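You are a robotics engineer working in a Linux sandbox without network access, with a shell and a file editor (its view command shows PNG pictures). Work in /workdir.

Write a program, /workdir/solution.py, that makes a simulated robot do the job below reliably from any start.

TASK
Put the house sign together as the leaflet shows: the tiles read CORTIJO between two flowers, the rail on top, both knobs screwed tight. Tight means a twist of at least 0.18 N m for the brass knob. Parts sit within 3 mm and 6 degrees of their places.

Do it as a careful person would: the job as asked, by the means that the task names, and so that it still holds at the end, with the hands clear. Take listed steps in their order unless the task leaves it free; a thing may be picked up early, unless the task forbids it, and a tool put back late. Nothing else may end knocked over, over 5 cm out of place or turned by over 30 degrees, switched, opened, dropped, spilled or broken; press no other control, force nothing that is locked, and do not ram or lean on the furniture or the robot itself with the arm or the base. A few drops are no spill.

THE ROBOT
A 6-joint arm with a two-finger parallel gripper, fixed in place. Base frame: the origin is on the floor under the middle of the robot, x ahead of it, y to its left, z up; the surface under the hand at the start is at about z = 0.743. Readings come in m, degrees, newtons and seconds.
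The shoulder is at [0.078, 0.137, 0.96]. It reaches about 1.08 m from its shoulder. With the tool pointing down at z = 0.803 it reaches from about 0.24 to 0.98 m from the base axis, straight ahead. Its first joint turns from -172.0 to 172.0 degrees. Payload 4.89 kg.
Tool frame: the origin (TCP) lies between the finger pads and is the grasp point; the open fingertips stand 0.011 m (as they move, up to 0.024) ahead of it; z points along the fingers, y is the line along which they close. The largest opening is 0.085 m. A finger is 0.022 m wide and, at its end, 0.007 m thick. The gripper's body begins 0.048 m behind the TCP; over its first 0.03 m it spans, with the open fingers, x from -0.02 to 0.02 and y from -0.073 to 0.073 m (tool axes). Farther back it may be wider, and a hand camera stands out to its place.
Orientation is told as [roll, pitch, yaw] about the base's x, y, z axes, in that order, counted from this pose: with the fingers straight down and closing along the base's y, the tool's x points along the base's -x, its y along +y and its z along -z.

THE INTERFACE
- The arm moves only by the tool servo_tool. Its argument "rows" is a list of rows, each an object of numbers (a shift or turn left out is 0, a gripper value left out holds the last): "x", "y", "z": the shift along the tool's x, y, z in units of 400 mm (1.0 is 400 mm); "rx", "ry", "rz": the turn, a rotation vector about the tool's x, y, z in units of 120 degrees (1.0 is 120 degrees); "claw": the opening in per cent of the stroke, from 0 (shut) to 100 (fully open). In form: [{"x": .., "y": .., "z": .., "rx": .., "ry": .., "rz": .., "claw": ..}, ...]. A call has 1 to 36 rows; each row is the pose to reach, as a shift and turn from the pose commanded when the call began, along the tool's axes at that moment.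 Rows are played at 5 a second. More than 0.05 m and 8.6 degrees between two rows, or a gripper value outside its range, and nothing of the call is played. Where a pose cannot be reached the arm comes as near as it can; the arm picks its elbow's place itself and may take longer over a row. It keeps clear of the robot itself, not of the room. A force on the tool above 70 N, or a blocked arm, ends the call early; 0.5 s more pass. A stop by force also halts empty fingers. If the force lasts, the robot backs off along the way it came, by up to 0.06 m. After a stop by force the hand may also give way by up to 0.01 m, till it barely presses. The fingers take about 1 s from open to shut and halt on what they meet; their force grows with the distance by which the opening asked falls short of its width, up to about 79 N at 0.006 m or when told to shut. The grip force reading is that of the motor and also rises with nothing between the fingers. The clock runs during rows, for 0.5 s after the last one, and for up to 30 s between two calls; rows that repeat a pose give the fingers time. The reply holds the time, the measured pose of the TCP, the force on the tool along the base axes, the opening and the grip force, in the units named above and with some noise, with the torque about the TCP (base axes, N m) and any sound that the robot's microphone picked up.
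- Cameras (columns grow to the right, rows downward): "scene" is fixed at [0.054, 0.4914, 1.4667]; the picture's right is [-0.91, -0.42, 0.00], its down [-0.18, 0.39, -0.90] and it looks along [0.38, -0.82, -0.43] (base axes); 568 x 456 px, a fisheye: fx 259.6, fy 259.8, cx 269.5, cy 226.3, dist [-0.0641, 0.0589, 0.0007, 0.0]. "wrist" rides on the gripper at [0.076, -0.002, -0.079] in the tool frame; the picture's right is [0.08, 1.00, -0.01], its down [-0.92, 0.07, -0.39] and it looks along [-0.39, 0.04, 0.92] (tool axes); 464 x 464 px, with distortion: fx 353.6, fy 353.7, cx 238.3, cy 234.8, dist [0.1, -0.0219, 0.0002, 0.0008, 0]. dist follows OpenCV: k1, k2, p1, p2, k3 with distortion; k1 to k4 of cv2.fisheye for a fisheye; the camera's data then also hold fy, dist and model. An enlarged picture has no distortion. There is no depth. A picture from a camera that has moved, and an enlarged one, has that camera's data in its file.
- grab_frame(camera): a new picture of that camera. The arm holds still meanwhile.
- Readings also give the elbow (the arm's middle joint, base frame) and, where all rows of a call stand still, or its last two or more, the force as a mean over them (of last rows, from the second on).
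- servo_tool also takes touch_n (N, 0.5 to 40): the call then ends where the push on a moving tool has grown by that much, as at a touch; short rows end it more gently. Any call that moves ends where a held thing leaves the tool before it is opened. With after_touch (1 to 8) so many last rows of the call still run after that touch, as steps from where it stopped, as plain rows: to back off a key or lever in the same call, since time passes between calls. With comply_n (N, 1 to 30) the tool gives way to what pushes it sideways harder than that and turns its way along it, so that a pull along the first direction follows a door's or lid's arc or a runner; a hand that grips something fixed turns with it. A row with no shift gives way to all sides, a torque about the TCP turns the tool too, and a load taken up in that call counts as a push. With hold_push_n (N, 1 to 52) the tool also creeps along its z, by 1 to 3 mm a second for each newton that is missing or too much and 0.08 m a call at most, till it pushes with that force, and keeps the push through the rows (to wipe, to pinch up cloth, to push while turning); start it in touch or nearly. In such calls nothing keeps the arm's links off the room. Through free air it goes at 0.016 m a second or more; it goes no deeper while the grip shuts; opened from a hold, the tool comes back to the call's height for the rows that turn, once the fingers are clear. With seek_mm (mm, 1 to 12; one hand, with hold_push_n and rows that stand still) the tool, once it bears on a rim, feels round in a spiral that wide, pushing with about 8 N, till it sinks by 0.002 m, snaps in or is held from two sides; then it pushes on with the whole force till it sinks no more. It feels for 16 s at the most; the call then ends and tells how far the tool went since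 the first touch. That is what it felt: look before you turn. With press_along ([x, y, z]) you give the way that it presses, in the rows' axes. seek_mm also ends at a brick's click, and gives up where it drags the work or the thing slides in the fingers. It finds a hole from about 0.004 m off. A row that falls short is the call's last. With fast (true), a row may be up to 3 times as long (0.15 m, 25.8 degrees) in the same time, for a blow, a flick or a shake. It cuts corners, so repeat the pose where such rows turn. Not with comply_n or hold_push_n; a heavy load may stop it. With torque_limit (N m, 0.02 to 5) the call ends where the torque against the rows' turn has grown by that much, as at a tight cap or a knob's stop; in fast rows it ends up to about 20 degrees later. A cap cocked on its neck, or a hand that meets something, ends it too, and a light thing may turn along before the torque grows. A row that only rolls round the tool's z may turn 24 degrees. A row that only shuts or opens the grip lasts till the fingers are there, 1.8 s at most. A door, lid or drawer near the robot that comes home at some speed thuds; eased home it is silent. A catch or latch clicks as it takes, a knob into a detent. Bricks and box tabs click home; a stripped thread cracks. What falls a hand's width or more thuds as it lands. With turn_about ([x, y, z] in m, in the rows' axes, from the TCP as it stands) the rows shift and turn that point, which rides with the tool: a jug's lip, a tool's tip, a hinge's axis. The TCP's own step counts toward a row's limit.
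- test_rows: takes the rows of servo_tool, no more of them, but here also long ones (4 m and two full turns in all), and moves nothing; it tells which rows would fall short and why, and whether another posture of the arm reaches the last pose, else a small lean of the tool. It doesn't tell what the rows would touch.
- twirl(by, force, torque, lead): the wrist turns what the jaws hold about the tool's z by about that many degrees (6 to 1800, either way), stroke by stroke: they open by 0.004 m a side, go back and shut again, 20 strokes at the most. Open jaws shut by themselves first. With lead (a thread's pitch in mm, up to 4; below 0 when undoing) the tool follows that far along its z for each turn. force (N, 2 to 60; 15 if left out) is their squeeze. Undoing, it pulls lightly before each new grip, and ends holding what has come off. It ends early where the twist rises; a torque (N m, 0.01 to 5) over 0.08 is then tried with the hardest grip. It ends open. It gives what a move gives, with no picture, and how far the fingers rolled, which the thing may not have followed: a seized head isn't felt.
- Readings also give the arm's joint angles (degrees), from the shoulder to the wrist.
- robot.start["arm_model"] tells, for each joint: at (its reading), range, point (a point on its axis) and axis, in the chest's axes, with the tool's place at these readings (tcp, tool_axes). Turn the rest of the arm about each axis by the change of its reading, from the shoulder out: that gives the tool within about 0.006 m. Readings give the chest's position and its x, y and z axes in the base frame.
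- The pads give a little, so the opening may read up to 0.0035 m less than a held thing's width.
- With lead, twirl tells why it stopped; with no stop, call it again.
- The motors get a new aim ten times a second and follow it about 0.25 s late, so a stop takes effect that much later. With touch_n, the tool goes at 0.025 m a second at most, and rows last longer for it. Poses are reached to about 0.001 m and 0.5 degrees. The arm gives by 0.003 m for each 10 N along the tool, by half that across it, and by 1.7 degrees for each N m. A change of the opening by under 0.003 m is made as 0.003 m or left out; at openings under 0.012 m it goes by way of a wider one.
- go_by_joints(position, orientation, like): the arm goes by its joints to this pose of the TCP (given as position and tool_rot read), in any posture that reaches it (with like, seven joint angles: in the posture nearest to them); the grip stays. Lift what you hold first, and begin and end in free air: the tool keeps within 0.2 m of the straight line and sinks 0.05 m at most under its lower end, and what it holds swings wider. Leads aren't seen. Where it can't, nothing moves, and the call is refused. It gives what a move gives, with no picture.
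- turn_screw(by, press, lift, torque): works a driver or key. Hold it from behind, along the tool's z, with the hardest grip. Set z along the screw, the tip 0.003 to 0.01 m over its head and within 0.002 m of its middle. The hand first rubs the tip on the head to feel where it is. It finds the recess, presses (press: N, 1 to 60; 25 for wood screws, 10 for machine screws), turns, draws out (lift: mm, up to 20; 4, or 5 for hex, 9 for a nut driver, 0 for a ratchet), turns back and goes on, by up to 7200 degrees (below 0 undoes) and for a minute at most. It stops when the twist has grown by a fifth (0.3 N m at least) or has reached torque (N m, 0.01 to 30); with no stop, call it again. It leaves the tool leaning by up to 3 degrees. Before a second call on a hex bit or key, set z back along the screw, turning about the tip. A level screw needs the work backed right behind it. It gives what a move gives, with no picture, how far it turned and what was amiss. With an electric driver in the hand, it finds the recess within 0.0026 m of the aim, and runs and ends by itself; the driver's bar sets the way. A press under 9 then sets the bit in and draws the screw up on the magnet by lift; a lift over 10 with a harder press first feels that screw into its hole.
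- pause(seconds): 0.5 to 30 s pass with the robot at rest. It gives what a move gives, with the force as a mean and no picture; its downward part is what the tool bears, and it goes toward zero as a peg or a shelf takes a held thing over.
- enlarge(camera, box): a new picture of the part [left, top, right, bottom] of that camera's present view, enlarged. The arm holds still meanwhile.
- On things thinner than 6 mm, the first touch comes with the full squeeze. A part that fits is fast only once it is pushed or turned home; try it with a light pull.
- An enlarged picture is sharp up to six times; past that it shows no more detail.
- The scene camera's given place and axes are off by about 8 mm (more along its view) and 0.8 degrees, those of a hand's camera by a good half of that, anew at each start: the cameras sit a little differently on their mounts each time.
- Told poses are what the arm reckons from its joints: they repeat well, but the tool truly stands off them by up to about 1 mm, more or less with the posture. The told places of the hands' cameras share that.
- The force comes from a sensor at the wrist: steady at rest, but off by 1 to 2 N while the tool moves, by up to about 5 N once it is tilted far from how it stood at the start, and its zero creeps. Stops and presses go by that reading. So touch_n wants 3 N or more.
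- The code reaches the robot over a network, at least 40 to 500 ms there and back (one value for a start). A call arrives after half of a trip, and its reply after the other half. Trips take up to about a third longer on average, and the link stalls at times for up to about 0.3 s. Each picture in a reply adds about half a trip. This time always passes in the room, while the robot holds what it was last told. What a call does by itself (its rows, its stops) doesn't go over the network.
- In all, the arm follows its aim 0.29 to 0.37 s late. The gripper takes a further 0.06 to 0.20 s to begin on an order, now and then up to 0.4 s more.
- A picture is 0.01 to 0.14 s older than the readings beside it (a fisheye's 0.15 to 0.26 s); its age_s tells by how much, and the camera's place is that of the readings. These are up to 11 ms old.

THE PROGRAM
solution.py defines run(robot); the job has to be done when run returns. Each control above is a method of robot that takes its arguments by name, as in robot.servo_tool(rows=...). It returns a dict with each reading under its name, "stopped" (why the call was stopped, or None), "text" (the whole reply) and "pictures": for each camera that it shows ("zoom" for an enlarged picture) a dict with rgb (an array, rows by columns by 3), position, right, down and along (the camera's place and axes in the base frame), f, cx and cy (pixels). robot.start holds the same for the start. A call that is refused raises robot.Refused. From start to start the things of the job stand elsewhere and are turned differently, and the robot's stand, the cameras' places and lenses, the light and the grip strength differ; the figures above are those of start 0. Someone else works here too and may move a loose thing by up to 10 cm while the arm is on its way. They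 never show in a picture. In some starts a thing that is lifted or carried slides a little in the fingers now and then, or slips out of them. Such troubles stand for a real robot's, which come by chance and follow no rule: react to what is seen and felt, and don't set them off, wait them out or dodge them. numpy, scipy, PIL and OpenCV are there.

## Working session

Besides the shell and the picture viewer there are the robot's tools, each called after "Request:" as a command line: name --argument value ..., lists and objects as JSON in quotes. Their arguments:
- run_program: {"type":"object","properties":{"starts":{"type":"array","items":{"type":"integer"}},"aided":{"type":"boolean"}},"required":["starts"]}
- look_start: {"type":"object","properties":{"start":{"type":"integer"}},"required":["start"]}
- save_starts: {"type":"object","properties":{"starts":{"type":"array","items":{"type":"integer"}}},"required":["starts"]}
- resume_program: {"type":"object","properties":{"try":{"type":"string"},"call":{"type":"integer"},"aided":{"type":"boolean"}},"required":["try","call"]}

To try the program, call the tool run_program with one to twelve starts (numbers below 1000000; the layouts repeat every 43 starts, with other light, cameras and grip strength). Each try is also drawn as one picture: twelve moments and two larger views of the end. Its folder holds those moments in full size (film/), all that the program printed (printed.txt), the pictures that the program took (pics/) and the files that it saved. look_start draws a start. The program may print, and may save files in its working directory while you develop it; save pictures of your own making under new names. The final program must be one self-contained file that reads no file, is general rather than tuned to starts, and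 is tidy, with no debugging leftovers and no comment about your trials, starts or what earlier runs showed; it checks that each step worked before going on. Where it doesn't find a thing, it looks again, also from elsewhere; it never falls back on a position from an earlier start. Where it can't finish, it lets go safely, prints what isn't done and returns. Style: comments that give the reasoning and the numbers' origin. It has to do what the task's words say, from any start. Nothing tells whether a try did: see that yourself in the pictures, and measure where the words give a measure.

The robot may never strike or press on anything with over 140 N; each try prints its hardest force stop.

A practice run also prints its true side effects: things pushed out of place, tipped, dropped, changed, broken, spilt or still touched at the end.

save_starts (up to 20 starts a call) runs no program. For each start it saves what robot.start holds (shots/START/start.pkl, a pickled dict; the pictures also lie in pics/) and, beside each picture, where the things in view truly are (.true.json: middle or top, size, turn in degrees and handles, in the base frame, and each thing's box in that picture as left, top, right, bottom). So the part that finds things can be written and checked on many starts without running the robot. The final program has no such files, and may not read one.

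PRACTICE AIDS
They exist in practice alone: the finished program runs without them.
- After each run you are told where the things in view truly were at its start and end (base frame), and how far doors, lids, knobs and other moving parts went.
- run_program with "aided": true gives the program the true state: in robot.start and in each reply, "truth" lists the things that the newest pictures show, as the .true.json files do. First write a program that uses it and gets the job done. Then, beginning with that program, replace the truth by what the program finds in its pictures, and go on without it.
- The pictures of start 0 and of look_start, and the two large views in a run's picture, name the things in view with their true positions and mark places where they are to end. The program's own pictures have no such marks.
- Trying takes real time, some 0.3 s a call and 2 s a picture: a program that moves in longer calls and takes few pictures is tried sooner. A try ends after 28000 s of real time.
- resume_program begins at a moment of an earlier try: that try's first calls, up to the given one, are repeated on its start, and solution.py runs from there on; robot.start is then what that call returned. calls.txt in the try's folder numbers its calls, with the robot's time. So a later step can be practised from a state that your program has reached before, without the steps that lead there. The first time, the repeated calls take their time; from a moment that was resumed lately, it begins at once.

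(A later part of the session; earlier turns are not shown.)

```bash
cd /workdir && wc -l src/*.py && cat build.sh && ls runs | tail -20 && cat tools/log.sh
```

```text
   108 src/00_head.py
   148 src/10_arm.py
   168 src/20_view.py
   189 src/30_fit.py
    90 src/35_calib.py
    79 src/40_parts.py
   105 src/50_find.py
    83 src/55_read.py
   158 src/60_bench.py
   158 src/70_grasp.py
   349 src/80_scout.py
   153 src/85_hand.py
   273 src/90_job.py
  2061 total
#!/bin/bash
# build.sh dev [extra.py] : with hooks ; build.sh : final
cd /workdir
if [ "$1" = dev ]; then cat src/*.py dev/hooks.py $2 > solution.py; else cat src/*.py | grep -v '#DEV$' > solution.py; fi
python -c "import ast;ast.parse(open('solution.py').read())" && wc -l solution.py
019_start18
019_start19
019_start20
019_start3
019_start5
019_start7
019_start8
020_start21
020_start33
020_start8
021_start21
021_start31
022_start22
022_start29
022_start31
023_start21
024_start22
024_start24
024_start26
024_start30
#!/bin/bash
grep -v "changed by as much.*{" $(ls /workdir/runs/$1/log.txt 2>/dev/null || echo /workdir/runs/$1/printed.txt) | sed -e 's/stopped in row [0-9]*: the force on the tool changed.*/touch/' -e 's/; the commanded pose.*//' | cut -c1-${2:-150}
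```

```bash
cd /workdir && cat src/00_head.py src/10_arm.py
```

```text
"""Puts the house sign together: nine tiles, the top rail, two brass knobs."""
from collections import Counter
from functools import lru_cache, partial
from itertools import islice, product

import cv2
import numpy as np
from scipy import ndimage
from scipy.optimize import least_squares
from scipy.spatial.transform import Rotation

MM = 0.001
X, Y, Z = np.eye(3)
DOWN = np.diag([-1.0, 1.0, -1.0])  # the tool's axes at roll = pitch = yaw = 0


class Trouble(Exception):
    """A step did not work; the text says what was seen or felt."""


# ---------------------------------------------------------------- geometry

def norm(v):
    return np.linalg.norm(v, axis=-1)


def unit(v):
    return v / (norm(v)[..., None] + 1e-12)


def wrap(degrees):
    return (degrees + 180.0) % 360.0 - 180.0


def heading(v):
    return np.degrees(np.arctan2(v[1], v[0]))


def towards(degrees):
    return np.array([np.cos(np.radians(degrees)), np.sin(np.radians(degrees)), 0.0])


def turn(vector):
    """The rotation matrix of a rotation vector in degrees."""
    return cv2.Rodrigues(np.radians(np.asarray(vector, float)))[0]


def turn_of(matrix):
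    return Rotation.from_matrix(matrix).as_rotvec(degrees=True)


def swing(a, b):
    """The shortest rotation vector that takes direction a to direction b."""
    axis = np.cross(a, b)
    return unit(axis) * np.degrees(np.arctan2(norm(axis), a @ b))


class Pose:
    """A place p and axes R (as columns)."""

    def __init__(self, p=(0, 0, 0), R=np.eye(3)):
        self.p, self.R = np.array(p, float), np.array(R, float)

    def __mul__(self, other):
        return Pose(self.p + self.R @ other.p, self.R @ other.R)

    def inverse(self):
        return Pose(-self.R.T @ self.p, self.R.T)

    def out(self, points):
        """From this pose's own coordinates to those that it is given in."""
        return np.asarray(points, float) @ self.R.T + self.p

    def into(self, points):
        return (np.asarray(points, float) - self.p) @ self.R

    def shifted(self, by):
        return Pose(self.p + by, self.R)

    def at_height(self, z):
        return self.shifted((z - self.p[2]) * Z)

    def turned(self, vector, about=None):
        about = self.p if about is None else about
        return Pose(about + turn(vector) @ (self.p - about), turn(vector) @ self.R)

    def angle_to(self, other):
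        return norm(turn_of(self.R.T @ other.R))

    @property
    def yaw(self):
        return heading(self.R[:, 0])


def upright(p, yaw):
    return Pose(p, turn(yaw * Z))


def levelled(axes):
    """The axes, turned until the steepest of them points straight up or down."""
    steepest = axes[:, np.argmax(abs(axes[2]))]
    return turn(swing(steepest * np.sign(steepest[2]), Z)) @ axes


def pointing(yaw, pitch=0.0):
    """Tool axes with the fingers down, then raised by pitch towards the heading yaw."""
    return turn(yaw * Z) @ turn(-pitch * Y) @ DOWN


# ---------------------------------------------------------------- the arm

STROKE = 85 * MM
ROWS_PER_CALL = 36
ROW_SHIFT, ROW_TURN = 0.4, 120.0  # the units of servo_tool
FREE_STEP, FREE_TURN = 0.045, 7.5  # per row, just inside the limits of 0.05 m and 8.6 degrees


def tip_reach(opening):
    """How far the fingertips stand ahead of the TCP: on an arc from 24 mm shut to 11 mm open."""
    return (24.3 - 13.3 * (opening / STROKE) ** 2.4) * MM


class Arm:
    """Moves in the base frame. Every move is reckoned from the measured pose, so errors don't add up."""

    def __init__(self, robot):
        self.robot = robot
        self.note(robot.start)
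        model = robot.start["arm_model"]
        point, axis = np.array(model["point"]), np.array(model["axis"])
        self.base = np.array(robot.start["chest position"]) + point[0]
        self.side = (point[5] - point[0]) @ axis[1]  # the wrist's offset from the arm's plane
        self.stretch = sum(norm(np.cross(point[b] - point[a], axis[1])) for a, b in ((1, 3), (3, 4)))
        self.knuckle = abs((point[6] - point[5]) @ axis[5])
        self.hand = (np.array(model["tcp"]) - point[5]) @ axis[6]
        self.roll_limit = model["range"][6][1]

    def note(self, reply):
        self.reply = reply
        axes = Rotation.from_euler("xyz", reply["tool_rot"], degrees=True).as_matrix() @ DOWN
        self.pose = Pose(reply["position"], axes)
        self.opening = reply["gripper_width"]
        self.force = np.array(reply.get("mean force", reply["contact_force"]))
        self.torque = np.array(reply["torque"])
        self.roll = reply["joint angles"][6]
        return reply

    def radius(self, p):
        return norm((p - self.base)[..., :2])

    def bearing(self, p):
        return heading(p - self.base)

    def around(self, radius, bearing, z):
        return np.append((self.base + radius * towards(bearing))[:2], z)

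    def wrist(self, pose):
        return pose.out(-self.hand * Z)

    def posture(self, pose):
        """For a tool pose: where the forearm ends, and the angles of the first and last joint."""
        wrist = self.wrist(pose)
        first = self.bearing(wrist) - np.degrees(np.arcsin(min(1.0, self.side / self.radius(wrist))))
        across = towards(first + 90)
        link = unit(np.cross(pose.R[:, 2], across))
        last = heading([-link @ pose.R[:, 0], link @ pose.R[:, 1]])
        return wrist - self.knuckle * link - self.side * across, first, last

    def overreach(self, pose):
        """Above 0 if the pose is too far away; 6 mm are kept in hand for corrections."""
        return norm(self.posture(pose)[0] - self.base) - self.stretch + 6 * MM

    def reaches(self, *poses):
        for pose in poses:
            wrist = self.wrist(pose)
            nearest = 0.45 if self.bearing(wrist) > 50 else 0.33  # on the left the elbow meets the camera's mast
            if self.radius(wrist) < nearest or self.overreach(pose) > 0 or abs(self.posture(pose)[2]) > self.roll_limit - 5:
                return False
        return True

    def drawn_in(self, pose, radius=2.0):
        """The pose, brought towards the base until it is within reach and the wrist within the radius."""
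        inward = -towards(self.bearing(self.wrist(pose)))
        pose = pose.shifted(max(0, self.radius(self.wrist(pose)) - radius) * inward)
        return pose.shifted(1.15 * max(0, self.overreach(pose)) * inward)  # the arm slopes by up to 30 degrees

    def between(self, a, b, step, degrees):
        """Poses from a to b. Seen from above the wrist goes straight, and the hand spins
        the way round that its last joint allows, so that what it holds stays level."""
        leans, yaws = [], []
        for pose in (a, b):
            _, first, last = self.posture(pose)
            lean = swing(-Z, pose.R[:, 2])
            yaw = heading(-turn(-lean) @ pose.R[:, 0])
            leans.append(turn(-yaw * Z) @ lean)
            yaws.append(first - last + wrap(yaw - first + last))
        way = max(norm(b.p - a.p), norm(self.wrist(b) - self.wrist(a)))
        count = int(np.ceil(max(way / step, np.hypot(yaws[1] - yaws[0], norm(leans[1] - leans[0])) / degrees, 1)))
        while True:
            path = []
            for t in np.arange(1, count + 1) / count:
                yaw, lean, wrist, z = [(1 - t) * u + t * v for u, v in
                                       (yaws, leans, map(self.wrist, (a, b)), (a.p[2], b.p[2]))]
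                axes = turn(yaw * Z) @ turn(lean) @ DOWN
                path.append(Pose(wrist + self.hand * axes[:, 2], axes).at_height(z))
            if all(p.angle_to(q) < FREE_TURN + 0.2 and norm(q.p - p.p) < FREE_STEP + MM
                   for p, q in zip([a] + path, path)):
                return path
            count += 1

    def play(self, path, opening=None, **options):
        """Sends poses as rows. Tells whether all of them ran."""
        while path:
            rows = []
            for pose in path[:ROWS_PER_CALL]:
                # The arm follows in steps of 1 mm and 0.5 degrees along the base axes. Asking
                # for whole steps leaves half a step of error at the most.
                shift = np.rint((pose.p - self.pose.p) / MM) * MM
                twist = np.rint(turn_of(pose.R @ self.pose.R.T) / 0.5) * 0.5
                values = [*(shift @ self.pose.R / ROW_SHIFT), *(twist @ self.pose.R / ROW_TURN)]
                rows.append(dict(zip(("x", "y", "z", "rx", "ry", "rz"), map(float, values))))
            if opening is not None:
                rows[0]["claw"] = float(100 * opening / STROKE)
            reply = self.note(self.robot.servo_tool(rows=rows, **options))
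            if reply["stopped"] or "out of reach" in reply["text"]:
                return False
            path = path[ROWS_PER_CALL:]
            if path:
                path = self.between(self.pose, path[0], FREE_STEP + 0.003, FREE_TURN) + path[1:]
        return True

    def move(self, *stations, step=FREE_STEP, degrees=FREE_TURN, opening=None, rest=0, **options):
        """Straight lines through the stations. It dwells at the corners, which the lag would cut."""
        path, last = [], self.pose
        for station in stations:
            path += path[-1:] + self.between(last, station, step, degrees)
            last = station
        return self.play(path + path[-1:] * rest, opening, **options)

    def spin(self, by, rate=23.0, lead=0.0, **options):
        """Rolls the hand round its own axis, rate degrees a row, advancing by lead for each turn.
        Tells whether it got all the way."""
        count = int(np.clip(np.ceil(abs(by) / rate), 1, ROWS_PER_CALL))
        rows = [{"rz": float(angle / ROW_TURN), "z": float(lead * angle / 360 / ROW_SHIFT)}
                for angle in by * np.arange(1, count + 1) / count]
        return not self.note(self.robot.servo_tool(rows=rows, **options))["stopped"]

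    def grip(self, opening):
        self.play([self.pose], opening)
        return self.opening

    def feel(self):
        """The steady force on the tool."""
        self.note(self.robot.pause(seconds=0.5))
        return self.force
```

```bash
cd /workdir && cat src/80_scout.py
```

```text
# ---------------------------------------------------------------- looking

KIT = Counter([*SIGN, "frame", "rail", "knob", "knob"])

# Views that show each place within half a metre of the frame from at least three sides: the TCP's distance
# from the base, its bearing from the frame's, its height, the hand's yaw from that bearing, and its pitch.
SURVEY = [(0.62, -25, 0.35, 120, -15), (0.74, -20, 0.35, 80, -15), (0.82, 5, 0.32, 80, 5), (0.62, 5, 0.35, 80, 5),
          (0.74, 10, 0.35, 40, 5), (0.5, -20, 0.35, 40, 5), (0.5, -20, 0.35, 0, 5), (0.56, 0, 0.35, -80, 5),
          (0.56, 30, 0.35, -40, 5), (0.74, 30, 0.35, -40, 5), (0.74, 30, 0.35, -80, 5), (0.74, 5, 0.35, -80, 5),
          (0.74, -10, 0.35, -120, 5), (0.74, 25, 0.35, -165, -5)]


def slanting(yaw, degrees):
    """A line of sight that leans from straight down towards the heading yaw."""
    return pointing(yaw, degrees)[:, 2]


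def best_of(things):
    return max(things, key=lambda thing: thing.match)


def showing(views, point):
    return [view for view in views if view.shows(view.project([point]))[0]]


def overlaps(thing, other):
    return other.distance(np.vstack([thing.middle, 0.3 * thing.middle + 0.7 * thing.corners()[:8]])).min() < 0


def settle(guess, views, table, others):
    """The part's best fit to close views. It counts as raised or tilted only if that
    fits clearly better than any way of lying flat on the table."""
    def fits(poses, freedom):
        parts = [guess.moved(pose) for pose in poses]
        for reaches in (8, 4, 2, 1.2), (3, 1.5, 1):
            parts = sorted((fit(part, views, reaches, freedom, others) for part in parts),
                           key=lambda part: -part.evidence)[:3]
        return parts

    def on_table(part, axes):
        return part.resting(axes, np.append(part.middle[:2], table))

    if guess.shape is KNOB:
        ways = [np.eye(3)] + [turn(yaw * Z) @ ON_SIDE for yaw in range(0, 360, 30)]
    else:
        ways = [levelled(guess.pose.R) @ turn(roll * X) for roll in ((0, 90, 180, 270) if guess.shape is RAIL else [0])]
    flat = fits([on_table(guess, axes) for axes in ways], (10, 10, 0, 0, 0, 20, 0))
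    best = flat[0]
    raised = [part.pose.shifted(rise * MM * Z) for part in flat for rise in (4, 12)]
    tilted = [guess.pose.turned(roll * guess.pose.R[:, 0]) for roll in range(0, 360, 30 if guess.shape is RAIL else 360)]
    for poses, freedom in ((raised, (10, 10, 8, 0, 0, 20, 0)), (raised + tilted, ANYHOW)):
        part = fits(poses, freedom)[0]
        if part.evidence > 1.3 * best.evidence and part.seen(-0.05):
            best = part
    level = best.moved(on_table(best, levelled(best.pose.R)))
    if norm(level.corners() - best.corners()).max() < 4 * MM:  # heights far out are seen up to 3 mm wrong
        best.pose = level.pose
    best.pose = best.pose.shifted(max(0, table - best.corners()[:, 2].min()) * Z)
    if best.shape is KNOB and not best.stands:
        best.pose = best.pose * upright((0, 0, 0), heading(-best.pose.R[2]))  # it is round, so its y can be level
    return best


class Scout:
    """Finds and checks the parts with the wrist camera, and keeps the bench's record of them."""

    def __init__(self, bench):
        self.bench, self.arm, self.lens = bench, bench.arm, bench.lens
        self.bearing = None  # of the frame, once the camera is calibrated
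        self.last_frame = None
        self.wood = 0.0  # the warmth of the table's colour
        self.lost = []  # things struck from the record, as they were last known

    def inspect(self, points, line=-Z, margin=15 * MM, nearest=0.17, screens=()):
        """Looks at the points as nearly along the line as there is room for, past the screens;
        failing any such place, from where the hand is."""
        points = np.reshape(points, (-1, 3))
        bench, camera = self.bench, self.lens.at(Pose()).R
        first, floor = self.arm.bearing(points.mean(0)) - 10, bench.free_height() + tip_reach(0)
        options = []
        for yaw, pitch, row in product(range(0, 360, 15), range(-30, 31, 10), (-0.4, -0.15, 0.1, 0.3, 0.5)):
            axes = pointing(yaw, pitch)
            astray = np.degrees(np.arccos(min(1, line @ axes @ camera @ unit(np.array([0, row, 1])))))
            cost = astray / 12 + (astray / 10) ** 2 + abs(pitch) / 20 + abs(wrap(first - yaw) - self.arm.roll) / 120
            options += [(cost + distance / 0.08 + 12 * abs(row + 0.15) * margin / distance, axes, distance, row)
                        for distance in nearest * 1.22 ** np.arange(6)]
        best, least = None, np.inf
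        for cost, axes, distance, row in sorted(options, key=lambda option: option[0]):
            if cost > least:
                break
            tool = self.lens.aimed(points.mean(0), axes, distance, row)
            if floor < tool.p[2] < bench.table + 0.35 and self.arm.reaches(tool) and bench.has_room(tool):
                cost += 12 * np.mean(~in_sight(self.lens.at(tool).p, points, screens))
                if cost < least:
                    best, least = tool, cost
        if best:
            bench.travel(best, STROKE)
        return self.lens.look(points, margin)

    def sweep(self, tools):
        """Whole pictures from high up. Falling short of a pose does no harm, but meeting something does."""
        views = []
        for tool in tools:
            if not self.arm.move(self.arm.drawn_in(tool), opening=STROKE, rest=1) and self.arm.reply["stopped"]:
                raise Trouble(f"a move ended early: {self.arm.reply['stopped']}")
            views.append(self.lens.look())
        return views

    def survey(self, bearing):
        tools = [Pose(self.arm.around(radius, bearing + aside, self.bench.table + height),
                      pointing(bearing + aside + yaw, pitch)) for radius, aside, height, yaw, pitch in SURVEY]
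        self.bench.room.add([self.arm.base, *map(self.arm.wrist, tools)])
        return self.sweep(tools)

    def spot_frame(self):
        """The frame's bearing. The hand first turns on the spot, where it is known to have room."""
        arm, table = self.arm, self.bench.table
        bearing, radius, views = arm.bearing(arm.wrist(arm.pose)), arm.radius(arm.wrist(arm.pose)), []
        for sure in (0.68, 0.6, 0.4):  # the frame rates over 0.7, shadows and the like up to 0.65
            wrist = arm.around(radius, bearing, table + 0.585)
            turns = [pointing(bearing + yaw, 12) for yaw in range(-100, 101, 50)]
            views += self.sweep([Pose(wrist + arm.hand * axes[:, 2], axes) for axes in turns])
            for score, pose in dark_bars(views, Grid(wrist, 1.0, 6 * MM), table + 6 * MM, 0.33, 0.06, 0.04):
                if score > sure and 0.4 < arm.radius(pose.p) < 1.15:
                    return arm.bearing(pose.p)
            bearing, radius = bearing + np.clip(25 - bearing, -20, 20), 0.55  # towards the scene camera's field
        raise Trouble("the frame is nowhere to be seen")

    def missing(self):
        return KIT - Counter(thing.name for thing in self.bench.things())

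    def missing_tiles(self):
        return [name for name in self.missing().elements() if name in SIGN]

    def lose(self, thing):
        self.bench.strike(thing)
        self.lost.append(thing)

    def first_look(self):
        """Calibrates the camera and finds the frame, and with it usually the whole kit. Returns the views."""
        arm, bench, bearing = self.arm, self.bench, self.spot_frame()
        views = self.survey(bearing)
        self.wood = np.median([warmth(view.rgb) for view in views])
        bench.table = calibrate(self.lens, views, arm.around(0.72, bearing + 5, 0), bench.table)
        self.search(views, arm.around(0.76, bearing + 5, 0), 0.62)
        if not bench.frame:
            raise Trouble("what looked like the frame is something else")
        self.bearing = arm.bearing(bench.frame.pose.p)
        return views

    def look_round(self, centre, views):
        """Adds five views from all round the place, and searches there."""
        centre = np.append(centre[:2], self.bench.table + 0.03)
        views += [self.inspect(centre, slanting(self.arm.bearing(centre) + yaw, 22), 0.2, 0.36)
                  for yaw in range(-140, 141, 70)]
        self.search(views, centre, 0.36)

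    def take_stock(self):
        """Searches until the whole kit is accounted for: where the missing parts were last and
        round there, then all over the table, then from nearer round its edges."""
        arm, bench = self.arm, self.bench
        views = self.first_look() if self.bearing is None else []
        surveyed = bool(views)
        while self.lost:
            thing = self.lost.pop(0)
            if self.missing()[thing.name] and bench.frame:
                self.examine(thing)
            if self.missing()[thing.name]:
                self.look_round(thing.middle, views)
        if self.missing() and not surveyed:
            bench.travel(bench.raised(arm.pose))
            views += self.survey(self.bearing)
            bench.loose = []  # others may have moved too, or been mistaken for the missing one
            self.search(views, arm.around(0.76, self.bearing + 5, 0), 0.62)
        for aside, radius in product((-18, 24), (0.85, 0.6)):
            if self.missing():
                self.look_round(arm.around(radius, self.bearing + aside, 0), views)
        if self.missing():
            raise Trouble("not found: " + ", ".join(self.missing().elements()))

    def search(self, views, centre, half):
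        if self.missing()["frame"]:
            self.find_frame(views, Grid(centre, half + 0.05, 4 * MM))
        if not self.bench.frame:
            return
        if self.missing()["rail"]:
            self.find_rail(views, Grid(centre, half + 0.1, 3 * MM))
        # The tiles are read last: by then it is known that there is room to look at them from behind.
        grid, count = Grid(centre, half, 1.25 * MM), len(self.missing_tiles())
        tiles = self.guess_tiles(views, grid) if count else []
        if self.missing()["knob"]:
            self.find_knobs(views, grid, tiles[:count])
        self.read_tiles(tiles, count, views)
        if self.missing_tiles():
            self.find_fallen_tiles(views, grid)

    def enter(self, thing):
        self.bench.loose.append(thing)
        self.bench.note_place(thing)

    def vacant(self, thing):
        """Whether the thing could be there: not in another, and not far outside the known room."""
        return (self.bench.room.beyond(thing.middle) < 0.3
                and not any(overlaps(thing, other) for other in self.bench.parts()))

    def on_wood(self, thing, views):
        """Whether the table shows round the thing, and not the leaflet, which has drawings of the parts.
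        Paper has at most a third of the wood's warmth."""
        rim = ring(np.append(thing.middle[:2], self.bench.table), 0.05, 24)[0]
        colours = [sample(view.rgb, view.project(rim))[view.shows(view.project(rim))] for view in views]
        return np.percentile(np.append(warmth(np.concatenate(colours)), 0), 70) > 0.55 * self.wood

    def measure(self, bar, freedom=ON_TABLE, others=()):
        """Fits the frame or the rail to close views of both its ends, from straight above, where heights don't matter."""
        height = POST_TOP if bar.shape is FRAME else 0
        ends = sorted(bar.out(np.array([(-STUD, 0, height), (STUD, 0, height)]) * MM),
                      key=lambda end: norm(end - self.arm.pose.p))
        views = [self.inspect(end, margin=40 * MM) for end in ends]
        others = [other for other in others if other is not bar]
        seen = best_of(fit(bar.moved(bar.pose), views, reaches, freedom, others)
                       for reaches in ((2.5, 1.2), (5, 2.5, 1.2), (15, 8, 4, 2, 1.2)))
        bar.pose, bar.scale, bar.match = seen.pose, seen.scale, seen.match
        return bar

    def check_frame(self):
        frame = self.bench.frame
        if not self.measure(frame, others=self.bench.things()).seen(0.1):  # iron on iron is faint
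            self.lose(frame)
            raise Trouble("the frame isn't where it was")

    def find_frame(self, views, grid):
        bench, old = self.bench, self.last_frame
        scales, stretch = ([old.scale], 0) if old else ((0.92, 0.97, 1.03, 1.09), 0.04)
        for _, pose in dark_bars(views, grid, bench.table + 6 * MM, 0.33, 0.06, 0.04):
            if old and abs(wrap(pose.yaw - old.pose.yaw)) > 90:
                pose = pose.turned(180 * Z)
            guesses = [Thing(FRAME, pose.at_height(bench.table), scale, "frame") for scale in scales]
            frame = best_of(fit(guess, views, (12, 6, 3, 1.5), (15, 15, 0, 0, 0, 5, stretch), bench.assembly(guess))
                            for guess in guesses)
            if frame.seen():
                bench.note_place(frame)
                self.measure(frame, (5, 5, 0, 0, 0, 2, stretch / 4), bench.assembly(frame))
                if not bench.fitted:
                    sides = [self.inspect(frame.out(WALL_TOP * MM * Z), slanting(frame.pose.yaw + side, 28), 0.06)
                             for side in (-90, 90)]
                    if sum(wall_evidence(frame, view) for view in views + 3 * sides) < 0:
                        frame.pose = frame.pose.turned(180 * Z)
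                bench.frame = self.last_frame = frame
                return

    def find_rail(self, views, grid):
        """It lies on the table, or after a fall perhaps with one end or both on the frame."""
        bench, scale = self.bench, self.bench.frame.scale
        for height, slopes in ((RAIL_LIP, [0]), (45, [-14, 14]), (POST_TOP + RAIL_LIP, [0])):
            z = bench.table + height * MM * scale
            for _, pose in dark_bars(views, grid, z + RAIL_THICK * MM, 2 * RAIL_HALF * MM * scale, 0.016, 0.014):
                guesses = [Thing(RAIL, pose.at_height(z) * Pose(R=turn(slope * Y)), scale, "rail") for slope in slopes]
                rail = best_of(fit(guess, views, (12, 6, 3), others=bench.parts()) for guess in guesses)
                fit(rail, views, (12, 6, 3, 1.5), ANYHOW, bench.parts())
                if rail.seen(0.15) and self.vacant(rail) and self.on_wood(rail, views) and self.examine(rail):
                    return

    def guess_tiles(self, views, grid):
        """Tiles are told by their tops. They count as found only once their faces have been read."""
        scale, foot = self.bench.frame.scale, self.bench.table + 5.5 * MM  # in a holder
        tops = rectangles(views, grid, foot + TILE_HEIGHT * MM * scale, TILE_WIDTH * MM * scale,
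                          TILE_THICK * MM * scale, 20)
        guesses = [fit(Thing(TILE, pose.at_height(foot), scale), showing(views, pose.p), (4, 2, 1.2), AT_ANY_HEIGHT)
                   for _, pose in tops]
        return [tile for tile in guesses if tile.seen() and self.vacant(tile)]

    def read_tiles(self, guesses, count, views):
        bench, close, likely = self.bench, [], guesses[:count]
        for tile in 2 * likely + guesses[count:count + 2]:  # a second round profits from the views of the first
            if self.missing_tiles() and self.vacant(tile):
                self.read(tile, views, close, bench.things() + [other for other in likely if not overlaps(tile, other)])
                if self.missing()[tile.name]:
                    self.enter(tile)
                    bench.clutter.append(Thing(HOLDER, tile.pose.at_height(bench.table), tile.scale))

    def read(self, tile, views, close, screens):
        """Names the tile and turns its pose the right way round. Close views serve its neighbours too."""
        if tile.into(self.arm.base)[1] > 0:
            tile.pose = tile.pose.turned(180 * Z)  # the side towards the robot is the easier to see
        for look in (False, False, True, True):
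            if look and read_face(tile, close, screens) is None:
                close.append(self.inspect(tile.out(FACE[::12, ::15]), slanting(tile.pose.yaw + 90, 42), 0.1,
                                          screens=screens))
            fit(tile, showing(views + close, tile.middle), (2, 1.2), AT_ANY_HEIGHT, screens)
            tile.name = read_face(tile, close, screens)
            if tile.name in SIGN:
                return
            tile.pose = tile.pose.turned(180 * Z)

    def find_fallen_tiles(self, views, grid):
        """They lie on a long edge, or flat, perhaps propped up on something."""
        bench, scale, guesses = self.bench, self.bench.frame.scale, []
        tile = Thing(WHOLE_TILE, Pose(), scale)
        for roll, rise in ((0, 0), (90, 0), (90, 8), (90, 16), (90, 24)):
            width, height = np.roll((TILE_THICK, TILE_WIDTH), roll // 90) * MM * scale
            tops = rectangles(views, grid, bench.table + rise * MM + height, TILE_HEIGHT * MM * scale, width, 8)
            guesses += [fit(tile.moved(tile.resting(top.R @ ON_SIDE @ turn(roll * Z), top.p - height * Z)),
                            showing(views, top.p), (6, 3, 1.5), ANYHOW, bench.parts()) for _, top in tops]
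        likely = (guess for guess in sorted(guesses, key=lambda guess: -guess.match)
                  if self.missing_tiles() and guess.seen(0.05) and self.vacant(guess) and self.on_wood(guess, views))
        for guess in islice(likely, 3):
            self.examine(guess)

    def find_knobs(self, views, grid, tiles):
        """A knob looks round however it lies. After a fall it may also lie on a holder."""
        bench, scale, tried = self.bench, self.bench.frame.scale, list(tiles)
        for rise, count in ((0, 5), (12 * MM, 2)):
            rounds = circles(views, grid, bench.table + rise + 14 * MM * scale, 13 * MM * scale, 16)
            guesses = (Thing(KNOB, pose.at_height(bench.table + rise), scale, "knob") for _, pose in rounds
                       if all(other.distance(pose.p) > (0.02 if other.shape is TILE else 0) for other in tried))
            for guess in islice((g for g in guesses if self.vacant(g) and self.on_wood(g, views)), count):
                tried.append(guess)
                if self.examine(guess) and not self.missing()["knob"]:
                    return

    def examine(self, guess):
        """Looks from several sides whether such a part is there, and how it lies. Enters it if so."""
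        bench, centre = self.bench, guess.middle
        if guess.shape is RAIL:
            sights = [(guess.out(end * STUD * MM * X), slanting(guess.pose.yaw + side, 30))
                      for end, side in ((-1, -90), (-1, 90), (1, 90), (1, -90))]
        else:
            sights = [(centre, slanting(self.arm.bearing(centre) + yaw, 25))
                      for yaw in ((-45, 45) if guess.shape is KNOB else (-135, -45, 45, 135))]
        views = [self.inspect(point, line, 45 * MM, screens=bench.things()) for point, line in sights]
        part = settle(guess, views, bench.table, bench.parts())
        if part.shape in (TILE, WHOLE_TILE):
            part = self.named(part, views)
        found = part.seen() and self.missing()[part.name] and self.vacant(part)
        if found:
            self.enter(part)
        return found

    def named(self, found, views):
        """The tile turned so that it reads. One that lies on its face passes for a missing one until it stands."""
        for flip in (0 * X, 180 * Z, 180 * X, 180 * Y):
            tile = Thing(TILE, found.pose.turned(found.pose.R @ flip, found.middle), found.scale)
            tile.name, tile.match = read_face(tile, views, self.bench.parts()), found.match
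            if tile.name in SIGN:
                return tile
        if abs(tile.pose.R[2, 1]) > 0.3 and tile.seen(-0.07):
            tile.name = self.missing_tiles()[0]
        return tile
```

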